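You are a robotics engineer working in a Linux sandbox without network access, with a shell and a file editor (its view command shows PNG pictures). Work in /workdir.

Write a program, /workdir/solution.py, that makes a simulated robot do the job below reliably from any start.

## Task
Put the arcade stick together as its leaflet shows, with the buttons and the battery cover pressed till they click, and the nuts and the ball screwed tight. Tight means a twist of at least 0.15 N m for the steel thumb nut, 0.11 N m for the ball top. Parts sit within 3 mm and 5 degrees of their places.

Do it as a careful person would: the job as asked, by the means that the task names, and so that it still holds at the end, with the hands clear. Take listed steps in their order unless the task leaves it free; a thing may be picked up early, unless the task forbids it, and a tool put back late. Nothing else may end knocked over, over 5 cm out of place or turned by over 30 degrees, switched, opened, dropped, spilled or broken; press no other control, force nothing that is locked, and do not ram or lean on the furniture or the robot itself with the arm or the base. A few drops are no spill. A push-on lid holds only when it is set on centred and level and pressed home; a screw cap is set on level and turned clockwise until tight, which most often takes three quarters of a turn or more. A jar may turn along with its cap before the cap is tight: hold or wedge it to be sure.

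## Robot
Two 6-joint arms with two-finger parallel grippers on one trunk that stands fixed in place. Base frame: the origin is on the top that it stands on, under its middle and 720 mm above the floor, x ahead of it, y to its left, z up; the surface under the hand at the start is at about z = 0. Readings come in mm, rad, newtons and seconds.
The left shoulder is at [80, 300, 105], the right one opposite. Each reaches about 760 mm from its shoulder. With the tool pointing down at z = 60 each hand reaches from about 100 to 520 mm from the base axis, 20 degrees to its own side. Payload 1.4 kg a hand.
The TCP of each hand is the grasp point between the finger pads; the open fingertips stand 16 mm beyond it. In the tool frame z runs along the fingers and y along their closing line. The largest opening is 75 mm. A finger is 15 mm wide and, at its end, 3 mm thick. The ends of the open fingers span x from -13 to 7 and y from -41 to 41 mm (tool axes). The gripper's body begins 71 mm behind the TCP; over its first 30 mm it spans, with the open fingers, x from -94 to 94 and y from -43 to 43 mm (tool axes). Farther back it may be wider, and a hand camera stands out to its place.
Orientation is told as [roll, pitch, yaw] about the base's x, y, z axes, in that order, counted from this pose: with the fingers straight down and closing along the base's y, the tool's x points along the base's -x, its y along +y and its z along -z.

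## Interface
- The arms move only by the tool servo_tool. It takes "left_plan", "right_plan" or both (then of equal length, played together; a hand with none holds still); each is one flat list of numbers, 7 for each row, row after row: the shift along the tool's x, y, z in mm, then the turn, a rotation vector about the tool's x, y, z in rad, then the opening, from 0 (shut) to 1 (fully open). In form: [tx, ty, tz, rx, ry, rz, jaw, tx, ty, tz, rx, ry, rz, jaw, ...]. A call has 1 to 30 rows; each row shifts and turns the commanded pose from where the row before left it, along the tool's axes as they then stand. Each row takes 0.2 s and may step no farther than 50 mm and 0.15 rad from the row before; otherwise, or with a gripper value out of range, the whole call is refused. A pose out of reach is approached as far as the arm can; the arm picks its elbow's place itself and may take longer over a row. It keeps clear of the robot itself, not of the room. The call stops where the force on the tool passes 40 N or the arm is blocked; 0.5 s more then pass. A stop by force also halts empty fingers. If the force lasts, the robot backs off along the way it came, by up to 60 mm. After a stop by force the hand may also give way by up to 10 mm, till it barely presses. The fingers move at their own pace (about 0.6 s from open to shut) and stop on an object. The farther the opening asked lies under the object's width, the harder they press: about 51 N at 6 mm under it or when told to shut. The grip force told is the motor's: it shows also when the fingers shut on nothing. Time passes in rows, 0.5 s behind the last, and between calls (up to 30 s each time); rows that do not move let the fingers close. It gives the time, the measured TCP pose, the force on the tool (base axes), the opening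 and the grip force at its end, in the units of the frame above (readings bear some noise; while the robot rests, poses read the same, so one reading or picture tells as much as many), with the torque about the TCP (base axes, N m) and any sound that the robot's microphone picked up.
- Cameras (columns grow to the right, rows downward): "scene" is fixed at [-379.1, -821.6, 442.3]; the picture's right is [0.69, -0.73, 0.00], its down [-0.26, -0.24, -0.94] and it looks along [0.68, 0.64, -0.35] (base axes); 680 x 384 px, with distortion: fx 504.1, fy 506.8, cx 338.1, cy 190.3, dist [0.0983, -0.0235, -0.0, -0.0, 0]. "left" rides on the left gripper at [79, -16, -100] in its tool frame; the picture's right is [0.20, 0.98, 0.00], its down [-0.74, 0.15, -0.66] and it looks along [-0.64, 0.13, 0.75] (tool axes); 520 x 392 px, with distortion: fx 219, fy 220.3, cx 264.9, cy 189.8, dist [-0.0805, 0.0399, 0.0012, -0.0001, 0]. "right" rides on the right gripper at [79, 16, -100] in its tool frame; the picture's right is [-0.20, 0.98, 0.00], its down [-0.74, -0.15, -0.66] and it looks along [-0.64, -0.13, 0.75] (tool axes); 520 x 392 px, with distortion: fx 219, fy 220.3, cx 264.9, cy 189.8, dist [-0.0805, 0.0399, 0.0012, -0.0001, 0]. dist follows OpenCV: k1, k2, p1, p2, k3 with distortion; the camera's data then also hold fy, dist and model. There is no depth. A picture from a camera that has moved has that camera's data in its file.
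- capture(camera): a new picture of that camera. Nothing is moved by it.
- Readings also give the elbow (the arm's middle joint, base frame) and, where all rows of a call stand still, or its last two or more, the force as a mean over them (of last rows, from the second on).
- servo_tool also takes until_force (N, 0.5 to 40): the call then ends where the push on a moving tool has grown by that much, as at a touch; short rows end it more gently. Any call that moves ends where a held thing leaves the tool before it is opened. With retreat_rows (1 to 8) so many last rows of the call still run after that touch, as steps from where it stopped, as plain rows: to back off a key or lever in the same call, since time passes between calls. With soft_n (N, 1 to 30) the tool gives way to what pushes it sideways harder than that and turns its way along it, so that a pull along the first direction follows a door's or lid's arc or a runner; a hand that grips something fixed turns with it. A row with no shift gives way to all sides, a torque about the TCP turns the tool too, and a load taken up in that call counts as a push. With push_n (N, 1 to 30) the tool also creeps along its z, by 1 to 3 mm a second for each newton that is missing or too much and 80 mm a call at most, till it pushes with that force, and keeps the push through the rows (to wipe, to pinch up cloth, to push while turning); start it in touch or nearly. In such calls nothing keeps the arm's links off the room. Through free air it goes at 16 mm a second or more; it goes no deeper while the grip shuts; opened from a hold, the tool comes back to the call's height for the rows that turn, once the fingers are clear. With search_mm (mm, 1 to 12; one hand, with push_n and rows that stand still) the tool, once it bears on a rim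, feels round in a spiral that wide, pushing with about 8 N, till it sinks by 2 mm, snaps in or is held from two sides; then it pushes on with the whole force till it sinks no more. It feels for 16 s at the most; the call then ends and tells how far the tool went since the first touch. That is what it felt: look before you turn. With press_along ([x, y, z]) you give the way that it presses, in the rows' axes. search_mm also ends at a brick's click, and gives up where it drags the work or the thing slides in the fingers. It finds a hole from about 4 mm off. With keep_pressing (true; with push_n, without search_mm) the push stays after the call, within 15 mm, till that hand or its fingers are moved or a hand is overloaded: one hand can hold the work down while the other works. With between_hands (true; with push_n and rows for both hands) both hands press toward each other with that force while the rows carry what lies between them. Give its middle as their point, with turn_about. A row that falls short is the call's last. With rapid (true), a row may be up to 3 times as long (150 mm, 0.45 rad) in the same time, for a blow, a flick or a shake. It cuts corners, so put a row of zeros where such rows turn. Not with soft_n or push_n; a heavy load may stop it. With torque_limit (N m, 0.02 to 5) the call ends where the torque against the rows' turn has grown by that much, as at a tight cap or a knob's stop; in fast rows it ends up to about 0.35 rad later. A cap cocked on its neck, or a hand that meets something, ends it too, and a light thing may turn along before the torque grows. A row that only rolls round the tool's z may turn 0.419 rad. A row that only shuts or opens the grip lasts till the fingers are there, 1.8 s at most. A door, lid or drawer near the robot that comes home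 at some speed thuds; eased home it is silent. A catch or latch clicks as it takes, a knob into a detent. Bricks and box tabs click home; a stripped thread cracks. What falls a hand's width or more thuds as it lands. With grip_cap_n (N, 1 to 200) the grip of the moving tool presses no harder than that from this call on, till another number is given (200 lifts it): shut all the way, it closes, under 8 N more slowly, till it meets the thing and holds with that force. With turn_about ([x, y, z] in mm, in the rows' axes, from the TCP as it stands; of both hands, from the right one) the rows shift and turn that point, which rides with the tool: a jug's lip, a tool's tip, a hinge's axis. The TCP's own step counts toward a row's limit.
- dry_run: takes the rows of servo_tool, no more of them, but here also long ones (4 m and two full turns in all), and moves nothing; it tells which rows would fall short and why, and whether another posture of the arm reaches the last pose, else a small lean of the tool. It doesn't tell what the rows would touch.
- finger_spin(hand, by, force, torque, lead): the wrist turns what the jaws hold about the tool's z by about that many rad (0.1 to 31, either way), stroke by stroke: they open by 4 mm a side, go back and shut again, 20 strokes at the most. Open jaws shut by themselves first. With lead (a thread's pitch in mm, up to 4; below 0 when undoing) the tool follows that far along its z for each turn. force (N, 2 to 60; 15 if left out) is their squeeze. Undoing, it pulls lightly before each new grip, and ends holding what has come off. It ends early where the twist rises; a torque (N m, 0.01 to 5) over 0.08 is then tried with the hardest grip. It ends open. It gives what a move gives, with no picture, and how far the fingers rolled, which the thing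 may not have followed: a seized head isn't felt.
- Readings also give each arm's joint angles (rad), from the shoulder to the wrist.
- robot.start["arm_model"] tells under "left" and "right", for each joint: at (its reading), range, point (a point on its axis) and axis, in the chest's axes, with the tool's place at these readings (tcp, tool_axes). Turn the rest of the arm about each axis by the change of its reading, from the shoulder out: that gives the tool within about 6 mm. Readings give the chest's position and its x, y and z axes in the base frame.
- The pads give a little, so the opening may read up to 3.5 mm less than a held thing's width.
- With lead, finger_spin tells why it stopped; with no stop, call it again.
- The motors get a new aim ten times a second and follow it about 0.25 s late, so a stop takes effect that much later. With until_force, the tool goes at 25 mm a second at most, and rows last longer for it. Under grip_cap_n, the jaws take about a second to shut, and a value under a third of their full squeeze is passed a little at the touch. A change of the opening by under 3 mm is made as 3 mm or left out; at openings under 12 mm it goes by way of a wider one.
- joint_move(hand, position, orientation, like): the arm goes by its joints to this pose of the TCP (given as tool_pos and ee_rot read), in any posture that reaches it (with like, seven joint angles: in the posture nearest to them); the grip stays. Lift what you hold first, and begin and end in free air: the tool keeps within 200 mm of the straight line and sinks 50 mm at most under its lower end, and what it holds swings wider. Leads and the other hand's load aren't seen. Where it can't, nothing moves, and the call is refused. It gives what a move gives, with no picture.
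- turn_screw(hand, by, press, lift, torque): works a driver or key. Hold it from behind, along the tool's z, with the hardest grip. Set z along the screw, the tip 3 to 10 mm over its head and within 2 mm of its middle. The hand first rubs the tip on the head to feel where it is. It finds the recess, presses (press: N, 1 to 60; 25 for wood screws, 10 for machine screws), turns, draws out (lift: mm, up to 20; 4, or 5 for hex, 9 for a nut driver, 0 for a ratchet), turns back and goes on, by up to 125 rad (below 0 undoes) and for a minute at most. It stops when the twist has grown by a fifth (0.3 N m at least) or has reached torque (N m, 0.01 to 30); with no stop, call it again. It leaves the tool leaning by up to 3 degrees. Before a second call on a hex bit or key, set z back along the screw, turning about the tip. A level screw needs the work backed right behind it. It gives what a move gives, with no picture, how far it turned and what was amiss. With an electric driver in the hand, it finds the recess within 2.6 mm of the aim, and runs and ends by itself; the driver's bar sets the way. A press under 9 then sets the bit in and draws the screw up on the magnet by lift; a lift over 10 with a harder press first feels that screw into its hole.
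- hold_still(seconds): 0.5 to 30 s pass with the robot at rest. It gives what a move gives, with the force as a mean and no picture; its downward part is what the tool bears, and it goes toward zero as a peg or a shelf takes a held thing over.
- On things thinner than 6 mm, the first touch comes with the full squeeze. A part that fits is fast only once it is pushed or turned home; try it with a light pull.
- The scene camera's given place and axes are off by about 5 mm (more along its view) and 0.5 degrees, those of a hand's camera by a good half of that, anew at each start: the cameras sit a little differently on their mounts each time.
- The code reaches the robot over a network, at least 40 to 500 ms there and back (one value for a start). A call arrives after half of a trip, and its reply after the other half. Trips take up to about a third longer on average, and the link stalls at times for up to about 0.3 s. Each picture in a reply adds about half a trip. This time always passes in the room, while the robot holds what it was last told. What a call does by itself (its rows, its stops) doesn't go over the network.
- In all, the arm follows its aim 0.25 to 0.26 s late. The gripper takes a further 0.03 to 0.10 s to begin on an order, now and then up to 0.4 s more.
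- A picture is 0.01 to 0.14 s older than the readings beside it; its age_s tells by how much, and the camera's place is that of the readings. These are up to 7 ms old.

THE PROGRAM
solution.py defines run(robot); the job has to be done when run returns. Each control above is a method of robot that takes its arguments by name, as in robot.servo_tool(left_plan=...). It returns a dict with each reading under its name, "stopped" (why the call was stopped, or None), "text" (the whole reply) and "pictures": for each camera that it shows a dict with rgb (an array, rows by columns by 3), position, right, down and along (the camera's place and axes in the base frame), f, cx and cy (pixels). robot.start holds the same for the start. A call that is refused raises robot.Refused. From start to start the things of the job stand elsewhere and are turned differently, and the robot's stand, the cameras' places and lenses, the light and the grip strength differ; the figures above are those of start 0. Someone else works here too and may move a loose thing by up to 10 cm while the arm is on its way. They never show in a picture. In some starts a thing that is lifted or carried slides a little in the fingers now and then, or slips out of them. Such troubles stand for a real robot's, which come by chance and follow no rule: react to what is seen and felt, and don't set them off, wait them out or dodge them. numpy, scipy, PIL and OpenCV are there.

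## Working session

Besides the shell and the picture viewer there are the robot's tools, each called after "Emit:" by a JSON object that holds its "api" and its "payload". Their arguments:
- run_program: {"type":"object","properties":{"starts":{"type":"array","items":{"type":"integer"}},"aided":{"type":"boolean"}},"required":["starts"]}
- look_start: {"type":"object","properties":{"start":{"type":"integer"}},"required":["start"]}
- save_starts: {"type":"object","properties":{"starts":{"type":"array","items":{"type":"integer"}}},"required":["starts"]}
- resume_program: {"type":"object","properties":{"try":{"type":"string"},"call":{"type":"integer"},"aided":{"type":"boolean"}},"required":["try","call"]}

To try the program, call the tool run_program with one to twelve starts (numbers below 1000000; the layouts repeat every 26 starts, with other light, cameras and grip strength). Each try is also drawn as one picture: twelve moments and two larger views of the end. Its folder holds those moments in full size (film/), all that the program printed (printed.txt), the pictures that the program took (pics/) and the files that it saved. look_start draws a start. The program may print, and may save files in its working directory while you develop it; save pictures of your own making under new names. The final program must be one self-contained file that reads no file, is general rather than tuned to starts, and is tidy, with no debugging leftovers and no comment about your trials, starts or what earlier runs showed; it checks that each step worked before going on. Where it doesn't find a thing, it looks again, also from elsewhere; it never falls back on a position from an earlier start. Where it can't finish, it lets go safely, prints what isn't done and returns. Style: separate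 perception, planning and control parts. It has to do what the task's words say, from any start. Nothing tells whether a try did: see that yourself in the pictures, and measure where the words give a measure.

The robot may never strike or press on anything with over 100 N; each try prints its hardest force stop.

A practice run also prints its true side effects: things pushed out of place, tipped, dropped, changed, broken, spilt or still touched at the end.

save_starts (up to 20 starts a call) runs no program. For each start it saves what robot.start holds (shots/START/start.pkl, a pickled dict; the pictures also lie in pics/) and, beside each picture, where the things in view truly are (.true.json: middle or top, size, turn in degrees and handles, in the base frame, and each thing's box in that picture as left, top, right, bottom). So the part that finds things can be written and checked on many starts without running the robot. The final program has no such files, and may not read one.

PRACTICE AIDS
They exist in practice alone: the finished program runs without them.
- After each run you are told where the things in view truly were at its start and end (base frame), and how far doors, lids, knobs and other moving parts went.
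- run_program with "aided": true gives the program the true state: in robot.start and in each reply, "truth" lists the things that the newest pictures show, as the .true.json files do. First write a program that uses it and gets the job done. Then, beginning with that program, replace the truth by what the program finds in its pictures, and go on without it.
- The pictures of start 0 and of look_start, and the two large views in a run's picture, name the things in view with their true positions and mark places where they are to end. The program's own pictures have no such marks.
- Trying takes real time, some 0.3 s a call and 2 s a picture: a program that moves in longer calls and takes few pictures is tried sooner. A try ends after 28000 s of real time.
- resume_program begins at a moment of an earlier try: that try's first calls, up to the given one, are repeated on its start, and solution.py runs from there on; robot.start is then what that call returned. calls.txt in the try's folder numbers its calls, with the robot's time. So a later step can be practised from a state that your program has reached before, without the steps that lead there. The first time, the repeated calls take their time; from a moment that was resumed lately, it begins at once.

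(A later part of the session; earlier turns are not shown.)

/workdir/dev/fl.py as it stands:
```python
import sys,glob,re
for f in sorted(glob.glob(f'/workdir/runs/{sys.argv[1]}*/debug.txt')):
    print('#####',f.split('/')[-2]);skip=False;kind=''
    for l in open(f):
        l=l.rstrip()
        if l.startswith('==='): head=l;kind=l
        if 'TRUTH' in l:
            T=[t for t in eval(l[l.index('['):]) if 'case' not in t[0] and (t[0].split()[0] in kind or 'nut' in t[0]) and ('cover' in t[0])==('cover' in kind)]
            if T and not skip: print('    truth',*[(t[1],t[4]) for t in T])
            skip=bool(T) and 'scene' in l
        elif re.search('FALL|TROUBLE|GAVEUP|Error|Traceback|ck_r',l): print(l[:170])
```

Emit:
{"api": "run_program", "payload": {"starts": [0,2,3,5,6,7,9,10,12,13], "aided": true}}

```text
start 0: the program ran to its end; ended at 2778 s after 1866 calls; force stops 0; side effects: none; picture: runs/041_start0/film.png
truly, at the start (base frame, mm): arcade stick case middle [242.0, -205.0, 32.0], turned -84.0 degrees; joystick unit middle [412.0, -234.0, 38.0], turned -28.0 degrees; shaft sleeve middle [405.0, -120.0, 17.0], turned -68.0 degrees; dust washer middle [250.0, -5.0, 6.0], turned -71.0 degrees; battery pack middle [122.0, -494.0, 17.0], turned -125.0 degrees; battery cover middle [224.0, -448.0, 7.0], turned -80.0 degrees; white arcade button middle [320.0, -514.0, 14.0], turned -89.0 degrees; white arcade button middle [475.0, -505.0, 14.0], turned -83.0 degrees; red arcade button middle [290.0, -395.0, 14.0], turned -93.0 degrees; yellow arcade button middle [359.0, -459.0, 14.0], turned -94.0 degrees; green arcade button middle [356.0, -404.0, 14.0], turned -78.0 degrees; blue arcade button middle [299.0, -460.0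, 14.0], turned -95.0 degrees; orange arcade button middle [436.0, -333.0, 14.0], turned -101.0 degrees; purple arcade button middle [435.0, -412.0, 14.0], turned -69.0 degrees; steel thumb nut middle [293.0, 62.0, 5.0], turned -61.0 degrees; steel thumb nut middle [228.0, 64.0, 5.0], turned -93.0 degrees
truly, at the end (base frame, mm): arcade stick case middle [242.0, -204.0, 32.0], turned -84.0 degrees; joystick unit middle [226.0, -118.0, 62.0], turned 95.0 degrees; battery cover middle [299.0, -185.0, 53.0], turned 96.0 degrees; white arcade button middle [433.0, -546.0, 14.0], turned -84.0 degrees; white arcade button middle [311.0, -260.0, 45.0], turned 57.0 degrees; red arcade button middle [244.0, -208.0, 45.0], turned -54.0 degrees; yellow arcade button middle [257.0, -255.0, 45.0], turned -58.0 degrees; green arcade button middle [260.0, -303.0, 45.0], turned -57.0 degrees; orange arcade button middle [203.0, -256.0, 45.0], turned -1.0 degrees; purple arcade button middle [206.0, -304.0, 45.0], turned -44.0 degrees; steel thumb nut middle [182.0, -122.0, 58.0], turned -178.0 degrees; cover plate middle [408.0, 350.0, 7.0], turned -90.0 degrees; switchboard base middle [303.0, 350.0, 37.0], turned -90.0 degrees; red indicator module middle [398.0, 145.0, 19.0], turned -90.0 degrees; rocker module middle [318.0, 145.0, 19.0], turned -90.0 degrees; switchboard leaflet middle [569.0, 420.0, 133.0], turned -90.0 degrees
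Trying again: practice: 3 white button slipped.
Trying again: the white button slipped out of the fingers.
GAVEUP the white button could not be stood up
Trying again: practice: 6 red button slipped.
Trying again: practice: 7 purple button slipped.
Trying again: practice: 8 orange button slipped.
Trying again: practice: 9 blue button slipped.
The arcade stick is put together.
clock 2778.2 calls 1866

start 2: the program ran to its end; ended at 1288 s after 694 calls; force stops 0; side effects: none; picture: runs/041_start2/film.png
truly, at the start (base frame, mm): arcade stick case middle [292.0, -161.0, 32.0], turned -97.0 degrees; joystick unit middle [475.0, -178.0, 38.0], turned -7.0 degrees; shaft sleeve middle [466.0, -29.0, 17.0], turned -113.0 degrees; dust washer middle [263.0, 84.0, 6.0], turned -95.0 degrees; battery pack middle [254.0, -441.0, 17.0], turned -112.0 degrees; white arcade button middle [366.0, -478.0, 14.0], turned -90.0 degrees; white arcade button middle [475.0, -480.0, 14.0], turned -87.0 degrees; red arcade button middle [264.0, -355.0, 14.0], turned -112.0 degrees; yellow arcade button middle [393.0, -408.0, 14.0], turned -68.0 degrees; green arcade button middle [374.0, -343.0, 14.0], turned -74.0 degrees; blue arcade button middle [318.0, -416.0, 14.0], turned -82.0 degrees; orange arcade button middle [467.0, -292.0, 14.0], turned -121.0 degrees; purple arcade button middle [454.0, -390.0, 14.0], turned -95.0 degrees; steel thumb nut middle [355.0, 103.0, 5.0], turned -93.0 degrees; steel thumb nut middle [424.0, 61.0, 5.0], turned -65.0 degrees; ball top middle [499.0, 28.0, 16.0], turned -87.0 degrees
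truly, at the end (base frame, mm): arcade stick case middle [292.0, -161.0, 32.0], turned -97.0 degrees; joystick unit middle [286.0, -119.0, 75.0], turned 44.0 degrees; shaft sleeve middle [466.0, -29.0, 17.0], turned -113.0 degrees; dust washer middle [263.0, 84.0, 6.0], turned -95.0 degrees; battery pack middle [352.0, -153.0, 39.0], turned 84.0 degrees; battery cover middle [221.0, -116.0, 53.0], turned 37.0 degrees; white arcade button middle [347.0, -230.0, 45.0], turned -53.0 degrees; white arcade button middle [342.0, -273.0, 45.0], turned -63.0 degrees; red arcade button middle [293.0, -165.0, 45.0], turned -44.0 degrees; yellow arcade button middle [296.0, -214.0, 45.0], turned -15.0 degrees; green arcade button middle [288.0, -261.0, 45.0], turned -67.0 degrees; blue arcade button middle [240.0, -155.0, 45.0], turned 2.0 degrees; orange arcade button middle [243.0, -203.0, 45.0], turned -128.0 degrees; purple arcade button middle [235.0, -251.0, 45.0], turned -58.0 degrees; steel thumb nut middle [355.0, 103.0, 5.0], turned -93.0 degrees; steel thumb nut middle [424.0, 61.0, 5.0], turned -65.0 degrees
Trying again: practice: 1 battery cover slipped.
GAVEUP the battery cover is not in sight
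Trying again: practice: 10 joystick unit slipped.
GAVEUP the joystick unit is not in sight
Stopped: no joystick. Not done: joystick unit, thumb nut, thumb nut, shaft sleeve, dust washer, ball top.
clock 1287.5 calls 694

start 3: the program ran to its end; ended at 2468 s after 1499 calls; force stops 0; side effects: none; picture: runs/041_start3/film.png
truly, at the start (base frame, mm): arcade stick case middle [272.0, -206.0, 32.0], turned -99.0 degrees; joystick unit middle [440.0, -150.0, 38.0], turned 1.0 degrees; shaft sleeve middle [224.0, -13.0, 17.0], turned -78.0 degrees; dust washer middle [107.0, -83.0, 6.0], turned -61.0 degrees; battery pack middle [132.0, -405.0, 17.0], turned -74.0 degrees; battery cover middle [213.0, -453.0, 7.0], turned -104.0 degrees; white arcade button middle [288.0, -505.0, 14.0], turned -122.0 degrees; white arcade button middle [443.0, -414.0, 14.0], turned -52.0 degrees; red arcade button middle [288.0, -392.0, 14.0], turned -95.0 degrees; yellow arcade button middle [360.0, -451.0, 14.0], turned -94.0 degrees; green arcade button middle [359.0, -388.0, 14.0], turned -89.0 degrees; blue arcade button middle [297.0, -447.0, 14.0], turned -105.0 degrees; orange arcade button middle [427.0, -332.0, 14.0], turned -104.0 degrees; purple arcade button middle [450.0, -476.0, 14.0], turned -81.0 degrees; steel thumb nut middle [231.0, 62.0, 5.0], turned -112.0 degrees; steel thumb nut middle [289.0, 62.0, 5.0], turned -74.0 degrees
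truly, at the end (base frame, mm): arcade stick case middle [272.0, -206.0, 32.0], turned -99.0 degrees; joystick unit middle [278.0, -117.0, 62.0], turned -100.0 degrees; battery pack middle [219.0, -595.0, 15.0], turned -105.0 degrees; battery cover middle [332.0, -201.0, 53.0], turned 81.0 degrees; white arcade button middle [317.0, -320.0, 45.0], turned -86.0 degrees; white arcade button middle [324.0, -277.0, 45.0], turned -1.0 degrees; red arcade button middle [273.0, -210.0, 45.0], turned -8.0 degrees; yellow arcade button middle [273.0, -258.0, 45.0], turned -13.0 degrees; green arcade button middle [264.0, -306.0, 45.0], turned -64.0 degrees; blue arcade button middle [220.0, -197.0, 45.0], turned -24.0 degrees; orange arcade button middle [221.0, -246.0, 45.0], turned -8.0 degrees; purple arcade button middle [211.0, -293.0, 45.0], turned -75.0 degrees; steel thumb nut middle [321.0, -124.0, 58.0], turned -125.0 degrees; cover plate middle [408.0, 350.0, 7.0], turned -90.0 degrees; switchboard base middle [303.0, 350.0, 37.0], turned -90.0 degrees; red indicator module middle [398.0, 145.0, 19.0], turned -90.0 degrees
Trying again: practice: 0 battery pack slipped.
Trying again: the battery pack slipped out of the fingers.
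Trying again: the battery pack slipped out of the fingers.
GAVEUP the battery pack is not in sight
Trying again: practice: 10 joystick unit slipped.
The arcade stick is put together.
clock 2467.9 calls 1499

start 5: the program ran to its end; ended at 3100 s after 2246 calls; force stops 0; side effects: none; picture: runs/041_start5/film.png
truly, at the start (base frame, mm): arcade stick case middle [240.0, -211.0, 32.0], turned -87.0 degrees; joystick unit middle [408.0, -177.0, 38.0], turned -1.0 degrees; dust washer middle [150.0, -12.0, 6.0], turned -74.0 degrees; battery pack middle [119.0, -457.0, 17.0], turned -69.0 degrees; battery cover middle [221.0, -454.0, 7.0], turned -98.0 degrees; white arcade button middle [278.0, -508.0, 14.0], turned -74.0 degrees; white arcade button middle [371.0, -534.0, 14.0], turned -92.0 degrees; red arcade button middle [399.0, -334.0, 14.0], turned -122.0 degrees; yellow arcade button middle [336.0, -468.0, 14.0], turned -89.0 degrees; green arcade button middle [340.0, -402.0, 14.0], turned -85.0 degrees; blue arcade button middle [283.0, -422.0, 14.0], turned -93.0 degrees; orange arcade button middle [430.0, -401.0, 14.0], turned -109.0 degrees; purple arcade button middle [457.0, -488.0, 14.0], turned -127.0 degrees; steel thumb nut middle [238.0, 43.0, 5.0], turned -73.0 degrees; ball top middle [434.0, -22.0, 16.0], turned -89.0 degrees; yellow mister bottle middle [142.0, -642.0, 46.0], turned -99.0 degrees
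truly, at the end (base frame, mm): arcade stick case middle [240.0, -211.0, 32.0], turned -87.0 degrees; joystick unit middle [140.0, 123.0, 38.0], turned -119.0 degrees; dust washer middle [150.0, -12.0, 6.0], turned -74.0 degrees; battery cover middle [298.0, -194.0, 53.0], turned 93.0 degrees; white arcade button middle [327.0, -415.0, 14.0], turned -57.0 degrees; white arcade button middle [200.0, -308.0, 36.0], turned 70.0 degrees; red arcade button middle [242.0, -215.0, 45.0], turned -104.0 degrees; yellow arcade button middle [253.0, -262.0, 45.0], turned -42.0 degrees; green arcade button middle [503.0, -433.0, 17.0], turned 2.0 degrees; purple arcade button middle [355.0, -389.0, 14.0], turned 102.0 degrees; steel thumb nut middle [238.0, 43.0, 5.0], turned -73.0 degrees; ball top middle [434.0, -22.0, 16.0], turned -89.0 degrees; cover plate middle [408.0, 350.0, 7.0], turned -90.0 degrees; switchboard base middle [303.0, 350.0, 37.0], turned -90.0 degrees; red indicator module middle [398.0, 145.0, 19.0], turned -90.0 degrees; rocker module middle [318.0, 145.0, 19.0], turned -90.0 degrees
Trying again: practice: 2 white button slipped.
GAVEUP the white button is not in sight
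Trying again: practice: 3 white button slipped.
GAVEUP the white button is not in sight
Trying again: practice: 4 green button slipped.
GAVEUP the hand finds no way to a place
Trying again: practice: 7 purple button slipped.
Trying again: the purple button does not go in.
Trying again: the purple button does not go in.
Trying again: the purple button does not go in.
Trying again: the purple button does not go in.
Trying again: the purple button does not go in.
GAVEUP the purple button could not be set in
Trying again: practice: 8 orange button slipped.
GAVEUP the orange button is not in sight
Trying again: practice: 10 joystick unit slipped.
Trying again: the joystick unit does not go in.
Trying again: the joystick unit does not go in.
Trying again: the joystick unit does not go in.
Trying again: a place is out of reach.
Trying again: the hand finds no way to a place.
GAVEUP the joystick unit could not be set in
Stopped: the joystick unit could not be set in. Not done: joystick unit, thumb nut, thumb nut, shaft sleeve, dust washer, ball top.
clock 3100.0 calls 2246

start 6: the program ran to its end; ended at 2638 s after 2487 calls; force stops 0; side effects: none; picture: runs/041_start6/film.png
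truly, at the start (base frame, mm): arcade stick case middle [239.0, -211.0, 32.0], turned -91.0 degrees; joystick unit middle [412.0, -201.0, 38.0], turned -7.0 degrees; shaft sleeve middle [404.0, -86.0, 17.0], turned -97.0 degrees; battery pack middle [137.0, -497.0, 17.0], turned -68.0 degrees; battery cover middle [196.0, -407.0, 7.0], turned -100.0 degrees; white arcade button middle [250.0, -515.0, 14.0], turned -104.0 degrees; white arcade button middle [421.0, -479.0, 14.0], turned -101.0 degrees; red arcade button middle [292.0, -394.0, 14.0], turned -95.0 degrees; yellow arcade button middle [357.0, -460.0, 14.0], turned -83.0 degrees; green arcade button middle [447.0, -319.0, 14.0], turned -96.0 degrees; blue arcade button middle [358.0, -388.0, 14.0], turned -111.0 degrees; orange arcade button middle [424.0, -372.0, 14.0], turned -83.0 degrees; purple arcade button middle [474.0, -458.0, 14.0], turned -101.0 degrees; steel thumb nut middle [267.0, 84.0, 5.0], turned -112.0 degrees; steel thumb nut middle [415.0, 55.0, 5.0], turned -72.0 degrees; ball top middle [393.0, -32.0, 16.0], turned -86.0 degrees
truly, at the end (base frame, mm): arcade stick case middle [239.0, -210.0, 32.0], turned -91.0 degrees; joystick unit middle [234.0, -123.0, 62.0], turned 89.0 degrees; shaft sleeve middle [234.0, -122.0, 71.0], turned -67.0 degrees; dust washer middle [235.0, -122.0, 60.0], turned -143.0 degrees; battery pack middle [299.0, -199.0, 39.0], turned 89.0 degrees; battery cover middle [114.0, -372.0, 7.0], turned -84.0 degrees; white arcade button middle [299.0, -318.0, 45.0], turned -76.0 degrees; white arcade button middle [300.0, -274.0, 45.0], turned -58.0 degrees; red arcade button middle [241.0, -215.0, 45.0], turned -56.0 degrees; yellow arcade button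 middle [247.0, -263.0, 45.0], turned -54.0 degrees; green arcade button middle [244.0, -311.0, 45.0], turned -23.0 degrees; blue arcade button middle [187.0, -209.0, 45.0], turned -83.0 degrees; orange arcade button middle [133.0, -104.0, 16.0], turned 165.0 degrees; purple arcade button middle [190.0, -305.0, 45.0], turned 156.0 degrees; steel thumb nut middle [277.0, -123.0, 58.0], turned -162.0 degrees; steel thumb nut middle [189.0, -121.0, 58.0], turned -78.0 degrees
Trying again: practice: 0 battery pack slipped.
Trying again: the arm was stopped (out of reach).
Trying again: the arm was stopped (out of reach).
Trying again: the hand finds no way to a place.
Trying again: the hand finds no way to a place.
Trying again: the hand finds no way to a place.
Trying again: the hand finds no way to a place.
GAVEUP the battery cover could not be set in
Trying again: practice: 3 white button slipped.
Trying again: practice: 6 red button slipped.
Trying again: practice: 7 purple button slipped.
Trying again: practice: 8 orange button slipped.
GAVEUP the arm was stopped (something is in the way)
The arcade stick is put together.
clock 2638.2 calls 2487

start 7: the program ran to its end; ended at 2608 s after 1651 calls; force stops 0; side effects: none; picture: runs/041_start7/film.png
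truly, at the start (base frame, mm): arcade stick case middle [296.0, -213.0, 32.0], turned -95.0 degrees; joystick unit middle [467.0, -208.0, 38.0], turned 20.0 degrees; shaft sleeve middle [421.0, 0.0, 17.0], turned -91.0 degrees; dust washer middle [217.0, -23.0, 6.0], turned -94.0 degrees; battery pack middle [197.0, -503.0, 17.0], turned -63.0 degrees; battery cover middle [264.0, -426.0, 7.0], turned -91.0 degrees; white arcade button middle [499.0, -491.0, 14.0], turned -79.0 degrees; white arcade button middle [360.0, -533.0, 14.0], turned -99.0 degrees; red arcade button middle [317.0, -388.0, 14.0], turned -90.0 degrees; yellow arcade button middle [400.0, -463.0, 14.0], turned -87.0 degrees; green arcade button middle [449.0, -329.0, 14.0], turned -68.0 degrees; blue arcade button middle [322.0, -443.0, 14.0], turned -73.0 degrees; orange arcade button middle [437.0, -395.0, 14.0], turned -81.0 degrees; purple arcade button middle [379.0, -411.0, 14.0], turned -81.0 degrees; steel thumb nut middle [288.0, 60.0, 5.0], turned -89.0 degrees; steel thumb nut middle [478.0, 6.0, 5.0], turned -65.0 degrees
truly, at the end (base frame, mm): arcade stick case middle [296.0, -213.0, 32.0], turned -95.0 degrees; joystick unit middle [294.0, -123.0, 62.0], turned 85.0 degrees; dust washer middle [296.0, -124.0, 60.0], turned -115.0 degrees; battery cover middle [355.0, -204.0, 53.0], turned 85.0 degrees; white arcade button middle [349.0, -324.0, 45.0], turned -61.0 degrees; white arcade button middle [353.0, -280.0, 45.0], turned -45.0 degrees; red arcade button middle [297.0, -217.0, 45.0], turned -81.0 degrees; yellow arcade button middle [301.0, -265.0, 45.0], turned -63.0 degrees; green arcade button middle [295.0, -313.0, 45.0], turned -77.0 degrees; blue arcade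 button middle [244.0, -208.0, 45.0], turned -130.0 degrees; orange arcade button middle [248.0, -257.0, 45.0], turned -72.0 degrees; purple arcade button middle [242.0, -304.0, 45.0], turned -72.0 degrees; steel thumb nut middle [251.0, -120.0, 59.0], turned 9.0 degrees; steel thumb nut middle [339.0, -128.0, 58.0], turned -99.0 degrees; ball top middle [294.0, -123.0, 106.0], turned -43.0 degrees; switchboard base middle [353.0, 350.0, 37.0], turned -90.0 degrees
Trying again: practice: 1 battery cover slipped.
Trying again: practice: 3 white button slipped.
Trying again: practice: 9 blue button slipped.
Trying again: the thumb nut slipped out of the fingers.
GAVEUP the thumb nut does not get tight
Trying again: practice: 13 shaft sleeve slipped.
The arcade stick is put together.
clock 2608.1 calls 1651

start 9: the program ran to its end; ended at 2243 s after 1449 calls; force stops 0; side effects: none; picture: runs/041_start9/film.png
truly, at the start (base frame, mm): arcade stick case middle [258.0, -207.0, 32.0], turned -95.0 degrees; joystick unit middle [406.0, -216.0, 38.0], turned 6.0 degrees; shaft sleeve middle [323.0, -4.0, 17.0], turned -53.0 degrees; dust washer middle [234.0, 26.0, 6.0], turned -74.0 degrees; battery pack middle [181.0, -513.0, 17.0], turned -91.0 degrees; battery cover middle [225.0, -423.0, 7.0], turned -83.0 degrees; white arcade button middle [292.0, -527.0, 14.0], turned -105.0 degrees; white arcade button middle [461.0, -524.0, 14.0], turned -65.0 degrees; red arcade button middle [297.0, -400.0, 14.0], turned -87.0 degrees; yellow arcade button middle [357.0, -463.0, 14.0], turned -99.0 degrees; green arcade button middle [421.0, -337.0, 14.0], turned -83.0 degrees; blue arcade button middle [293.0, -458.0, 14.0], turned -113.0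 degrees; orange arcade button middle [355.0, -392.0, 14.0], turned -87.0 degrees; purple arcade button middle [466.0, -453.0, 14.0], turned -106.0 degrees; steel thumb nut middle [389.0, -32.0, 5.0], turned -120.0 degrees; steel thumb nut middle [432.0, 46.0, 5.0], turned -112.0 degrees
truly, at the end (base frame, mm): arcade stick case middle [258.0, -207.0, 32.0], turned -95.0 degrees; joystick unit middle [257.0, -118.0, 62.0], turned 85.0 degrees; shaft sleeve middle [258.0, -118.0, 71.0], turned -105.0 degrees; dust washer middle [258.0, -118.0, 60.0], turned -95.0 degrees; battery cover middle [318.0, -197.0, 53.0], turned 85.0 degrees; white arcade button middle [312.0, -317.0, 45.0], turned -66.0 degrees; white arcade button middle [335.0, -284.0, 60.0], turned 65.0 degrees; red arcade button middle [260.0, -211.0, 45.0], turned -47.0 degrees; yellow arcade button middle [264.0, -259.0, 45.0], turned 126.0 degrees; green arcade button middle [258.0, -307.0, 45.0], turned -43.0 degrees; blue arcade button middle [206.0, -202.0, 45.0], turned -27.0 degrees; orange arcade button middle [210.0, -251.0, 45.0], turned -77.0 degrees; purple arcade button middle [204.0, -299.0, 45.0], turned -131.0 degrees; steel thumb nut middle [213.0, -115.0, 58.0], turned -101.0 degrees; steel thumb nut middle [301.0, -122.0, 58.0], turned -157.0 degrees; ball top middle [257.0, -118.0, 106.0], turned -56.0 degrees
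Trying again: practice: 2 white button slipped.
GAVEUP the white button is not in sight
Trying again: practice: 5 yellow button slipped.
Trying again: practice: 7 purple button slipped.
Trying again: practice: 12 thumb nut slipped.
Trying again: practice: 13 shaft sleeve slipped.
The arcade stick is put together.
clock 2243.2 calls 1449

start 10: the program ran to its end; ended at 1804 s after 1147 calls; force stops 0; side effects: none; picture: runs/041_start10/film.png
truly, at the start (base frame, mm): arcade stick case middle [336.0, -203.0, 32.0], turned -91.0 degrees; joystick unit middle [472.0, -136.0, 38.0], turned 3.0 degrees; shaft sleeve middle [333.0, -11.0, 17.0], turned -64.0 degrees; dust washer middle [196.0, -34.0, 6.0], turned -60.0 degrees; battery pack middle [243.0, -500.0, 17.0], turned -100.0 degrees; battery cover middle [179.0, -365.0, 7.0], turned -74.0 degrees; white arcade button middle [331.0, -518.0, 14.0], turned -94.0 degrees; white arcade button middle [535.0, -456.0, 14.0], turned -72.0 degrees; red arcade button middle [342.0, -378.0, 14.0], turned -80.0 degrees; yellow arcade button middle [394.0, -464.0, 14.0], turned -88.0 degrees; green arcade button middle [409.0, -391.0, 14.0], turned -97.0 degrees; blue arcade button middle [309.0, -452.0, 14.0], turned -85.0 degrees; orange arcade button middle [499.0, -297.0, 14.0], turned -87.0 degrees; purple arcade button middle [495.0, -388.0, 14.0], turned -97.0 degrees; steel thumb nut middle [408.0, -11.0, 5.0], turned -101.0 degrees; steel thumb nut middle [362.0, 31.0, 5.0], turned -78.0 degrees
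truly, at the end (base frame, mm): arcade stick case middle [336.0, -203.0, 32.0], turned -91.0 degrees; joystick unit middle [328.0, -114.0, 62.0], turned 89.0 degrees; shaft sleeve middle [328.0, -115.0, 71.0], turned -82.0 degrees; dust washer middle [327.0, -115.0, 60.0], turned -76.0 degrees; battery cover middle [395.0, -189.0, 53.0], turned 89.0 degrees; white arcade button middle [397.0, -309.0, 45.0], turned -50.0 degrees; white arcade button middle [462.0, -303.0, 14.0], turned 42.0 degrees; red arcade button middle [338.0, -207.0, 45.0], turned -66.0 degrees; green arcade button middle [342.0, -303.0, 45.0], turned -31.0 degrees; blue arcade button middle [284.0, -202.0, 45.0], turned -42.0 degrees; orange arcade button middle [291.0, -250.0, 45.0], turned 2.0 degrees; purple arcade button middle [288.0, -298.0, 45.0], turned 172.0 degrees; steel thumb nut middle [238.0, -273.0, 11.0], turned -76.0 degrees; steel thumb nut middle [373.0, -115.0, 58.0], turned -93.0 degrees; ball top middle [328.0, -114.0, 106.0], turned 49.0 degrees; switchboard base middle [353.0, 350.0, 37.0], turned -90.0 degrees
Trying again: practice: 2 white button slipped.
GAVEUP the white button is not in sight
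Trying again: practice: 4 green button slipped.
Trying again: practice: 5 yellow button slipped.
GAVEUP the hand finds no way to a place
Trying again: practice: 10 joystick unit slipped.
Trying again: practice: 11 thumb nut slipped.
GAVEUP the thumb nut is not in sight
The arcade stick is put together.
clock 1803.9 calls 1147

start 12: the program ran to its end; ended at 1711 s after 1301 calls; force stops 0; side effects: none; picture: runs/041_start12/film.png
truly, at the start (base frame, mm): arcade stick case middle [275.0, -202.0, 32.0], turned -95.0 degrees; joystick unit middle [418.0, -188.0, 38.0], turned -2.0 degrees; shaft sleeve middle [421.0, -104.0, 17.0], turned -81.0 degrees; dust washer middle [234.0, -14.0, 6.0], turned -105.0 degrees; battery pack middle [125.0, -371.0, 17.0], turned -103.0 degrees; battery cover middle [207.0, -424.0, 7.0], turned -82.0 degrees; white arcade button middle [367.0, -405.0, 14.0], turned -100.0 degrees; white arcade button middle [358.0, -536.0, 14.0], turned -95.0 degrees; red arcade button middle [269.0, -392.0, 14.0], turned -70.0 degrees; yellow arcade button middle [350.0, -463.0, 14.0], turned -87.0 degrees; green arcade button middle [438.0, -306.0, 14.0], turned -102.0 degrees; blue arcade button middle [264.0, -492.0, 14.0], turned -99.0 degrees; orange arcade button middle [449.0, -387.0, 14.0], turned -85.0 degrees; purple arcade button middle [496.0, -460.0, 14.0], turned -70.0 degrees; steel thumb nut middle [289.0, 31.0, 5.0], turned -100.0 degrees; steel thumb nut middle [354.0, 6.0, 5.0], turned -119.0 degrees
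truly, at the end (base frame, mm): arcade stick case middle [275.0, -202.0, 32.0], turned -95.0 degrees; joystick unit middle [274.0, -114.0, 62.0], turned 84.0 degrees; shaft sleeve middle [274.0, -113.0, 71.0], turned -72.0 degrees; dust washer middle [275.0, -112.0, 60.0], turned -125.0 degrees; battery cover middle [335.0, -193.0, 53.0], turned 85.0 degrees; white arcade button middle [333.0, -269.0, 45.0], turned -74.0 degrees; white arcade button middle [329.0, -313.0, 45.0], turned -69.0 degrees; red arcade button middle [277.0, -206.0, 45.0], turned -46.0 degrees; yellow arcade button middle [281.0, -255.0, 45.0], turned -36.0 degrees; green arcade button middle [275.0, -302.0, 45.0], turned 179.0 degrees; blue arcade button middle [223.0, -198.0, 45.0], turned -73.0 degrees; orange arcade button middle [227.0, -246.0, 45.0], turned -29.0 degrees; purple arcade button middle [221.0, -294.0, 45.0], turned -77.0 degrees; steel thumb nut middle [318.0, -117.0, 58.0], turned -148.0 degrees; steel thumb nut middle [230.0, -110.0, 58.0], turned 165.0 degrees; ball top middle [523.0, 66.0, 16.0], turned -6.0 degrees
Trying again: practice: 6 red button slipped.
Trying again: practice: 15 ball top slipped.
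GAVEUP the ball top is not in sight
The arcade stick is put together.
clock 1711.3 calls 1301

start 13: the program ran to its end; ended at 2438 s after 1529 calls; force stops 0; side effects: sw rocker2 was pushed out of place; picture: runs/041_start13/film.png
truly, at the start (base frame, mm): arcade stick case middle [335.0, -155.0, 32.0], turned -90.0 degrees; joystick unit middle [486.0, -133.0, 38.0], turned 3.0 degrees; shaft sleeve middle [496.0, -13.0, 17.0], turned -75.0 degrees; dust washer middle [195.0, 40.0, 6.0], turned -115.0 degrees; battery pack middle [248.0, -454.0, 17.0], turned -109.0 degrees; battery cover middle [182.0, -280.0, 7.0], turned -116.0 degrees; white arcade button middle [274.0, -352.0, 14.0], turned -103.0 degrees; white arcade button middle [303.0, -429.0, 14.0], turned -80.0 degrees; red arcade button middle [332.0, -341.0, 14.0], turned -68.0 degrees; yellow arcade button middle [410.0, -405.0, 14.0], turned -95.0 degrees; green arcade button middle [490.0, -231.0, 14.0], turned -70.0 degrees; blue arcade button middle [399.0, -345.0, 14.0], turned -71.0 degrees; orange arcade button middle [475.0, -327.0, 14.0], turned -88.0 degrees; purple arcade button middle [485.0, -404.0, 14.0], turned -99.0 degrees; steel thumb nut middle [390.0, 101.0, 5.0], turned -109.0 degrees; ball top middle [480.0, 43.0, 16.0], turned -91.0 degrees
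truly, at the end (base frame, mm): arcade stick case middle [335.0, -155.0, 32.0], turned -90.0 degrees; joystick unit middle [327.0, -68.0, 62.0], turned 89.0 degrees; shaft sleeve middle [327.0, -68.0, 71.0], turned 165.0 degrees; dust washer middle [327.0, -68.0, 60.0], turned -145.0 degrees; battery pack middle [394.0, -142.0, 39.0], turned 90.0 degrees; battery cover middle [106.0, -251.0, 7.0], turned -95.0 degrees; white arcade button middle [398.0, -262.0, 45.0], turned -168.0 degrees; white arcade button middle [398.0, -218.0, 45.0], turned -35.0 degrees; red arcade button middle [337.0, -159.0, 45.0], turned -39.0 degrees; yellow arcade button middle [345.0, -207.0, 45.0], turned -81.0 degrees; green arcade button middle [343.0, -255.0, 45.0], turned -71.0 degrees; blue arcade button middle [283.0, -155.0, 45.0], turned -41.0 degrees; orange arcade button middle [291.0, -203.0, 45.0], turned 31.0 degrees; purple arcade button middle [289.0, -251.0, 45.0], turned -69.0 degrees; steel thumb nut middle [371.0, -67.0, 58.0], turned -177.0 degrees; steel thumb nut middle [283.0, -67.0, 58.0], turned 171.0 degrees
Trying again: practice: 1 battery cover slipped.
GAVEUP the battery cover is not in sight
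Trying again: practice: 3 white button slipped.
Trying again: practice: 4 green button slipped.
Trying again: practice: 14 dust washer slipped.
Trying again: practice: 15 ball top slipped.
GAVEUP the ball top is not in sight
The arcade stick is put together.
clock 2438.3 calls 1529
```

```bash
cd /workdir && python dev/fl.py 041 | grep -v "CHECKPOINT\|FALL seen\|practice: .* FALL" | sed 's/  FALL //; s/  TROUBLE /T /; s/practice: //' | cut -c1-130 | awk '!(/^put/)' | head -330
```

```text
##### 041_start0
T 3 white button slipped
    truth ([446.0, -458.0, 14.0], 80) ([311.0, -260.0, 45.0], 0)
traces [[456, -464, 0], [552, 13, 0]] 2
near [ 456. -464.    0.] views 4 -> [ 441.6 -460.3   14.3] tilt 79 s 0.91 #253
waist lean 0 rel 79 roll 47 open 42
    truth ([438.0, -496.0, 14.0], 80) ([311.0, -260.0, 45.0], 0)
near [ 431. -489.    0.] views 4 -> [ 433.1 -498.1   14.1] tilt 77 s 0.94 #291
waist lean 0 rel 77 roll -37 open 42
    truth ([421.0, -541.0, 13.0], 80) ([311.0, -260.0, 45.0], 0)
near [ 408. -535.    0.] views 4 -> [ 416.  -543.1   14.4] tilt 79 s 0.93 #330
waist lean 10 rel 89 roll 24 open 42
    truth ([419.0, -534.0, 14.0], 80) ([311.0, -260.0, 45.0], 0)
near [ 406. -535.    0.] views 4 -> [ 414.5 -535.3   14.6] tilt 78 s 0.94 #365
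waist lean 10 rel 88 roll 28 open 42
T the white button slipped out of the fingers
    truth ([433.0, -539.0, 15.0], 121) ([311.0, -260.0, 45.0], 0)
traces [[447, -545, 0], [549, 19, 0], [597, -440, 0], [297, -257, 46]] 4
near [ 447. -545.    0.] views 4 -> [ 428.1 -535.    16.1] tilt 119 s 0.88 #428
waist lean 10 rel 129 roll 17 open 42
    truth ([412.0, -532.0, 14.0], 80) ([311.0, -260.0, 45.0], 0)
near [ 408. -534.    0.] views 4 -> [ 406.7 -533.7   14.5] tilt 78 s 0.94 #462
waist lean 0 rel 78 roll 34 open 42
    truth ([422.0, -534.0, 14.0], 80) ([311.0, -260.0, 45.0], 0)
near [ 408. -536.    0.] views 4 -> [ 417.4 -535.    14.4] tilt 79 s 0.95 #492
waist lean 10 rel 89 roll 33 open 42
    truth ([420.0, -533.0, 14.0], 80) ([311.0, -260.0, 45.0], 0)
near [ 407. -536.    0.] views 4 -> [ 415.3 -534.5   14.2] tilt 79 s 0.92 #523
waist lean 0 rel 79 roll 38 open 42
    truth ([423.0, -536.0, 14.0], 80) ([311.0, -260.0, 45.0], 0)
near [ 408. -536.    0.] views 4 -> [ 418.  -537.4   14.2] tilt 79 s 0.93 #559
waist lean 10 rel 89 roll 33 open 42
    truth ([421.0, -534.0, 14.0], 80) ([311.0, -260.0, 45.0], 0)
near [ 408. -537.    0.] views 4 -> [ 416.6 -536.1   14.1] tilt 78 s 0.90 #589
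waist lean 0 rel 78 roll 38 open 42
    truth ([423.0, -535.0, 14.0], 80) ([311.0, -260.0, 45.0], 0)
near [ 408. -536.    0.] views 4 -> [ 418.4 -536.3   14.8] tilt 79 s 0.94 #630
T the white button could not be stood up
  GAVEUP recover the white button could not be stood up
T 6 red button slipped
    truth ([297.0, -305.0, 60.0], 0)
traces [[294, -308, 46], [252, -206, 46]] 2
near [ 294. -308.   46.] views 4 -> [ 292.  -307.    60.2] tilt 3 s 0.95 #776
RECOVERED red button
T 7 purple button slipped
    truth ([464.0, -415.0, 14.0], 0)
traces [[468, -422, 0], [201, -323, 46]] 2
near [ 468. -422.    0.] views 4 -> [ 459.  -416.2   13.8] tilt 1 s 0.96 #880
RECOVERED purple button
T 8 orange button slipped
    truth ([461.0, -350.0, 16.0], 80)
traces [[459, -359, 0], [210, -266, 46]] 2
near [ 459. -359.    0.] views 4 -> [ 456.9 -351.3   17. ] tilt 80 s 0.89 #987
waist lean 40 rel 40 roll 53 open 48
    truth ([436.0, -399.0, 14.0], 0)
near [ 430. -408.    0.] views 4 -> [ 431.2 -400.6   13.1] tilt 3 s 0.91 #1018
RECOVERED orange button
T 9 blue button slipped
    truth ([223.0, -417.0, 17.0], 118)
traces [[231, -422, 0], [165, -209, 46], [201, -209, 46]] 3
near [ 231. -422.    0.] views 4 -> [ 218.1 -418.8   17.8] tilt 118 s 0.82 #1114
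waist lean 30 rel 88 roll 16 open 48
    truth ([233.0, -440.0, 16.0], 80)
near [ 219. -448.    0.] views 4 -> [ 227.2 -441.8   16.7] tilt 80 s 0.87 #1148
waist lean 30 rel 50 roll 44 open 48
    truth ([298.0, -460.0, 14.0], 0)
near [ 293. -462.    0.] views 4 -> [ 293.9 -461.1   14.4] tilt 1 s 0.97 #1181
RECOVERED blue button
##### 041_start10
T 2 white button slipped
    truth ([331.0, -518.0, 14.0], 0) ([465.0, -303.0, 14.0], 180)
traces [] 0
T the white button is not in sight
  GAVEUP recover the white button is not in sight
T 4 green button slipped
    truth ([221.0, -470.0, 14.0], 0)
traces [[228, -476, 0]] 1
near [ 228. -476.    0.] views 4 -> [ 231.1 -469.5   13.2] tilt 3 s 0.93 #339
RECOVERED green button
T 5 yellow button slipped
    truth ([539.0, -578.0, 16.0], 80)
traces [[558, -587, 0]] 1
near [ 558. -587.    0.] views 4 -> [ 546.8 -581.5   16.5] tilt 81 s 0.93 #443
T the hand finds no way to a place
  GAVEUP recover the hand finds no way to a place
T 10 joystick unit slipped
    truth ([412.0, -127.0, 84.0], 0)
traces [[405, -107, 46], [480, -110, 0], [396, -305, 46], [396, 157, 0]] 4
near [ 405. -107.   46.] views 4 -> [ 423.1 -129.5   83.5] tilt 0 s 0.90 #662
RECOVERED joystick unit
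T 11 thumb nut slipped
    truth ([238.0, -273.0, 11.0], 90) ([362.0, 31.0, 5.0], 0)
traces [[315, -113, 46], [363, -110, 46], [249, -269, 0], [396, -305, 46], [402, 157, 0], [543, -143, 0]] 6
near [ 315. -113.   46.] views 4 -> [ 292.9 -126.3   55.2] tilt 146 s 0.37 #766
near [ 363. -110.   46.] views 4 -> [ 382.8 -107.9   57.2] tilt 136 s 0.25 #779
near [ 249. -269.    0.] views 4 -> [ 251.2 -273.4   12.3] tilt 106 s 0.64 #793
near [ 396. -305.   46.] views 4 -> [ 416.2 -318.6   56.4] tilt 85 s 0.42 #806
near [402. 157.   0.] views 4 -> [381.6 141.1  16.7] tilt 123 s 0.56 #818
T the thumb nut is not in sight
  GAVEUP recover the thumb nut is not in sight
##### 041_start12
    truth ([136.0, -488.0, 17.0], 0)
T 6 red button slipped
    truth ([308.0, -478.0, 14.0], 0)
traces [[315, -476, 0], [258, -203, 46]] 2
near [ 315. -476.    0.] views 4 -> [ 314.4 -472.7   13.1] tilt 5 s 0.90 #544
RECOVERED red button
T 15 ball top slipped
    truth ([523.0, 66.0, 16.0], 135)
traces [[261, -203, 46]] 1
near [ 261. -203.   46.] views 4 -> [ 274.8 -205.8   59.8] tilt 88 s 0.46 #1299
T the ball top is not in sight
  GAVEUP recover the ball top is not in sight
##### 041_start13
T 1 battery cover slipped
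    truth ([114.0, -255.0, 20.0], 113)
traces [[396, -143, 46], [378, -206, 46], [258, -248, 46], [315, -239, 46], [297, -281, 46], [366, -278, 46], [252, -161, 46], [10
near [ 396. -143.   46.] views 4 -> [ 369.5 -132.5   51.5] tilt 3 s 0.19 #158
near [ 378. -206.   46.] views 4 -> [ 391.4 -187.3   51.2] tilt 5 s 0.26 #171
near [ 258. -248.   46.] views 4 -> [ 272.  -226.8   50.7] tilt 6 s 0.34 #183
near [ 315. -239.   46.] views 4 -> [ 287.6 -242.6   52.5] tilt 2 s 0.27 #195
near [ 297. -281.   46.] views 4 -> [ 301.8 -254.2   64.2] tilt 78 s 0.21 #208
T the battery cover is not in sight
  GAVEUP recover the battery cover is not in sight
T 3 white button slipped
    truth ([226.0, -99.0, 14.0], 180) ([398.0, -218.0, 45.0], 0)
traces [[396, -143, 46], [387, -221, 46], [222, -104, 0], [348, -575, 0]] 4
near [ 396. -143.   46.] views 4 -> [ 385.5 -145.2   58.5] tilt 114 s 0.56 #337
near [ 387. -221.   46.] views 4 -> [ 402.8 -217.2   59.2] tilt 70 s 0.49 #350
near [ 222. -104.    0.] views 4 -> [230.7 -98.5  15.9] tilt 177 s 0.88 #362
waist lean 40 rel 138 roll -51 open 42
    truth ([185.0, -100.0, 14.0], 80) ([398.0, -218.0, 45.0], 0)
near [ 192. -103.    0.] views 4 -> [188.8 -98.5  13.9] tilt 79 s 0.89 #392
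waist lean 20 rel 59 roll 64 open 42
    truth ([183.0, -99.0, 14.0], 0) ([398.0, -218.0, 45.0], 0)
near [ 191. -106.    0.] views 4 -> [187.6 -98.4  14.1] tilt 2 s 0.93 #423
RECOVERED white button
T 4 green button slipped
    truth ([518.0, -224.0, 14.0], 177)
traces [[510, -230, 0]] 1
near [ 510. -230.    0.] views 4 -> [ 521.  -225.6   15.3] tilt 147 s 0.76 #523
waist lean 20 rel 128 roll -90 open 48
    truth ([460.0, -480.0, 16.0], 80)
near [ 458. -465.    0.] views 4 -> [ 425.1 -459.2   15.3] tilt 167 s 0.36 #570
traces [[411, -461, 0]] 1
near [ 411. -461.    0.] views 4 -> [ 407.3 -459.6   16.3] tilt 82 s 0.91 #613
waist lean 30 rel 52 roll -66 open 48
    truth ([436.0, -493.0, 14.0], 0)
near [ 436. -491.    0.] views 4 -> [ 438.4 -492.9   13. ] tilt 5 s 0.92 #645
RECOVERED green button
T 14 dust washer slipped
    truth ([224.0, 26.0, 6.0], 0)
traces [[231, 13, 0], [258, -284, 46], [291, -287, 46], [330, -575, 0]] 4
near [231.  13.   0.] views 4 -> [228.9  25.9   5.6] tilt 1 s 0.97 #1391
RECOVERED dust washer
T 15 ball top slipped
traces [[324, -161, 46]] 1
near [ 324. -161.   46.] views 4 -> [ 335.6 -163.    59.3] tilt 89 s 0.53 #1527
T the ball top is not in sight
  GAVEUP recover the ball top is not in sight
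##### 041_start2
    truth ([130.0, -103.0, 7.0], 0)
T 1 battery cover slipped
    truth ([221.0, -116.0, 53.0], 0)
traces [[189, -101, 0], [342, -152, 46], [315, -218, 46], [189, -257, 46], [246, -281, 46], [195, -221, 46], [252, -239, 46], [246
near [ 189. -101.    0.] views 4 -> [ 199.6 -125.2   30.9] tilt 72 s 0.60 #232
near [ 342. -152.   46.] views 4 -> [ 322.3 -133.7   51. ] tilt 3 s 0.21 #245
near [ 315. -218.   46.] views 4 -> [ 331.5 -194.    50.6] tilt 2 s 0.24 #258
near [ 189. -257.   46.] views 4 -> [ 191.4 -226.9   62.7] tilt 87 s 0.31 #271
near [ 246. -281.   46.] views 4 -> [ 247.  -252.4   52. ] tilt 1 s 0.25 #284
T the battery cover is not in sight
  GAVEUP recover the battery cover is not in sight
T 10 joystick unit slipped
    truth ([286.0, -119.0, 75.0], 78)
traces [[186, -104, 0], [342, -152, 46], [309, -110, 46], [267, -68, 46], [327, -236, 46], [300, 28, 0], [435, -152, 0]] 7
near [ 186. -104.    0.] views 4 -> [205.2 -98.8  54.1] tilt 105 s 0.21 #642
near [ 342. -152.   46.] views 4 -> [ 328.  -131.1   71.1] tilt 90 s 0.39 #655
near [ 309. -110.   46.] views 4 -> [ 279.8 -115.8   73.1] tilt 88 s 0.61 #667
near [267. -68.  46.] views 4 -> [279.1 -89.6  69.7] tilt 105 s 0.47 #679
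near [ 327. -236.   46.] views 4 -> [ 323.9 -249.4   99.3] tilt 104 s 0.24 #692
T the joystick unit is not in sight
  GAVEUP recover the joystick unit is not in sight
T no joystick
##### 041_start3
T 0 battery pack slipped
    truth ([319.0, -393.0, 15.0], 90)
traces [[330, -395, 0]] 1
near [ 330. -395.    0.] views 4 -> [ 325.1 -389.7   15.3] tilt 89 s 0.87 #130
waist lean 10 rel 80 roll -16 open 71
    truth ([372.0, -576.0, 15.0], 90)
near [ 359. -562.    0.] views 4 -> [ 379.6 -572.    15.6] tilt 89 s 0.93 #162
waist lean 10 rel 99 roll 10 open 69
    truth ([370.0, -571.0, 15.0], 90)
near [ 364. -561.    0.] views 4 -> [ 377.6 -566.4   16.5] tilt 177 s 0.89 #195
waist lean 30 rel 147 roll 10 open 68
    truth ([167.0, -537.0, 17.0], 180)
near [ 170. -538.    0.] views 4 -> [ 174.8 -533.3   14. ] tilt 179 s 0.97 #225
waist lean 40 rel 141 roll -85 open 69
    truth ([165.0, -540.0, 15.0], 90)
near [ 172. -540.    0.] views 4 -> [ 172.6 -536.9   14.7] tilt 90 s 0.88 #255
waist lean 10 rel 100 roll -25 open 69
    truth ([160.0, -547.0, 15.0], 90)
near [ 169. -539.    0.] views 4 -> [ 166.9 -544.6   15.1] tilt 91 s 0.89 #292
waist lean 20 rel 111 roll -24 open 69
T the battery pack slipped out of the fingers
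    truth ([160.0, -566.0, 15.0], 90)
traces [[165, -578, 0]] 1
near [ 165. -578.    0.] views 4 -> [ 167.6 -562.9   15.5] tilt 91 s 0.88 #347
waist lean 30 rel 121 roll -22 open 71
T the battery pack slipped out of the fingers
    truth ([219.0, -595.0, 15.0], 90)
traces [] 0
T the battery pack is not in sight
  GAVEUP recover the battery pack is not in sight
T 10 joystick unit slipped
    truth ([447.0, -148.0, 38.0], 0)
traces [[468, -101, 0], [465, -170, 0], [246, -278, 46], [315, -308, 46], [321, -266, 46], [567, -188, 0], [252, -236, 46], [630, 
near [ 468. -101.    0.] views 4 -> [ 455.5 -126.7   37.9] tilt 0 s 0.47 #833
near [ 465. -170.    0.] views 4 -> [ 452.  -143.7   37.6] tilt 0 s 0.86 #846
RECOVERED joystick unit
##### 041_start5
T 2 white button slipped
    truth ([327.0, -415.0, 14.0], 0) ([371.0, -534.0, 14.0], 0)
traces [[321, 169, 0], [555, 19, 0], [588, -440, 0], [261, -452, 0]] 4
near [321. 169.   0.] views 4 -> [327.6 141.6  21.5] tilt 47 s 0.40 #204
near [555.  19.   0.] views 4 -> [562.6  -4.3  20.6] tilt 33 s 0.35 #216
near [ 261. -452.    0.] views 4 -> [ 268.3 -428.2   14.2] tilt 13 s 0.51 #229
T the white button is not in sight
  GAVEUP recover the white button is not in sight
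T 3 white button slipped
    truth ([327.0, -415.0, 14.0], 0) ([200.0, -309.0, 37.0], 173)
traces [[555, 19, 0], [588, -440, 0]] 2
near [555.  19.   0.] views 4 -> [561.6  -2.1  19.3] tilt 43 s 0.29 #298
T the white button is not in sight
  GAVEUP recover the white button is not in sight
T 4 green button slipped
    truth ([503.0, -433.0, 17.0], 93)
traces [[513, -452, 0]] 1
near [ 513. -452.    0.] views 4 -> [ 505.3 -434.    16.4] tilt 94 s 0.83 #376
T the hand finds no way to a place
  GAVEUP recover the hand finds no way to a place
T 7 purple button slipped
    truth ([456.0, -489.0, 16.0], 80)
traces [[462, -497, 0]] 1
near [ 462. -497.    0.] views 4 -> [ 458.6 -489.7   16.7] tilt 81 s 0.96 #514
waist lean 40 rel 41 roll 11 open 48
    truth ([409.0, -461.0, 14.0], 0)
near [ 410. -463.    0.] views 4 -> [ 411.1 -461.6   13.6] tilt 6 s 0.95 #544
RECOVERED purple button
T the purple button does not go in
    truth ([198.0, -311.0, 71.0], 0)
    truth ([220.0, -451.0, 14.0], 0)
T the purple button does not go in
    truth ([196.0, -309.0, 71.0], 0)
T the purple button does not go in
    truth ([198.0, -311.0, 72.0], 1)
    truth ([358.0, -391.0, 14.0], 0)
T the purple button does not go in
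    truth ([198.0, -310.0, 71.0], 0)
T the purple button does not go in
    truth ([199.0, -311.0, 71.0], 1)
T the purple button could not be set in
  GAVEUP the purple button could not be set in
    truth ([355.0, -389.0, 14.0], 0)
T 8 orange button slipped
    truth ([230.0, -129.0, 38.0], 80)
traces [[231, -137, 46]] 1
near [ 231. -137.   46.] views 4 -> [ 231.3 -154.5   62.4] tilt 105 s 0.50 #1406
T the orange button is not in sight
  GAVEUP recover the orange button is not in sight
T 10 joystick unit slipped
    truth ([238.0, -161.0, 84.0], 57)
traces [[333, -419, 0], [228, -134, 46], [174, -338, 46], [282, -266, 46], [228, -290, 46], [579, -452, 0], [327, -152, 46], [366,
near [ 333. -419.    0.] views 4 -> [ 344.3 -395.1   24.1] tilt 89 s 0.22 #1519
near [ 228. -134.   46.] views 4 -> [ 241.4 -162.4   83.1] tilt 57 s 0.90 #1532
waist lean 40 rel 17 roll 24 open 75
    truth ([229.0, -454.0, 38.0], 0)
near [ 228. -456.    0.] views 4 -> [ 231.5 -455.    38. ] tilt 1 s 0.87 #1571
RECOVERED joystick unit
T the joystick unit does not go in
    truth ([225.0, -126.0, 103.0], 1)
    truth ([135.0, 111.0, 38.0], 0)
T the joystick unit does not go in
    truth ([224.0, -129.0, 101.0], 31)
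T the joystick unit does not go in
    truth ([220.0, -129.0, 101.0], 32)
    truth ([119.0, 88.0, 38.0], 0)
T a place is out of reach
T the hand finds no way to a place
T the joystick unit could not be set in
  GAVEUP the joystick unit could not be set in
    truth ([140.0, 123.0, 38.0], 0)
##### 041_start6
T 0 battery pack slipped
    truth ([138.0, -508.0, 15.0], 90)
traces [[123, -527, 0]] 1
near [ 123. -527.    0.] views 4 -> [ 139.9 -509.3   15.8] tilt 91 s 0.90 #126
waist lean 10 rel 81 roll -6 open 69
    truth ([118.0, -509.0, 15.0], 90)
near [ 139. -500.    0.] views 4 -> [ 118.9 -511.3   15.7] tilt 89 s 0.96 #161
waist lean 40 rel 49 roll -74 open 69
    truth ([74.0, -512.0, 17.0], 0)
near [  75. -515.    0.] views 4 -> [  76.9 -511.    16.4] tilt 0 s 0.98 #195
RECOVERED battery pack
T the hand finds no way to a place
T the arm was stopped (out of reach)
T the hand finds no way to a place
T the arm was stopped (out of reach)
T the hand finds no way to a place
T the hand finds no way to a place
T the hand finds no way to a place
T the hand finds no way to a place
T the hand finds no way to a place
T the hand finds no way to a place
T the hand finds no way to a place
T the hand finds no way to a place
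T the battery cover could not be set in
  GAVEUP the battery cover could not be set in
T 3 white button slipped
    truth ([263.0, -560.0, 14.0], 0) ([300.0, -274.0, 45.0], 0)
traces [[264, -572, 0], [300, -200, 46], [492, -230, 0]] 3
near [ 264. -572.    0.] views 4 -> [ 264.3 -562.    14.6] tilt 1 s 0.96 #1349
RECOVERED white button
T 6 red button slipped
    truth ([263.0, -236.0, 60.0], 0)
traces [[270, -239, 46]] 1
near [ 270. -239.   46.] views 4 -> [ 264.4 -236.8   59.8] tilt 3 s 0.95 #1588
RECOVERED red button
T 7 purple button slipped
    truth ([420.0, -393.0, 16.0], 80)
```

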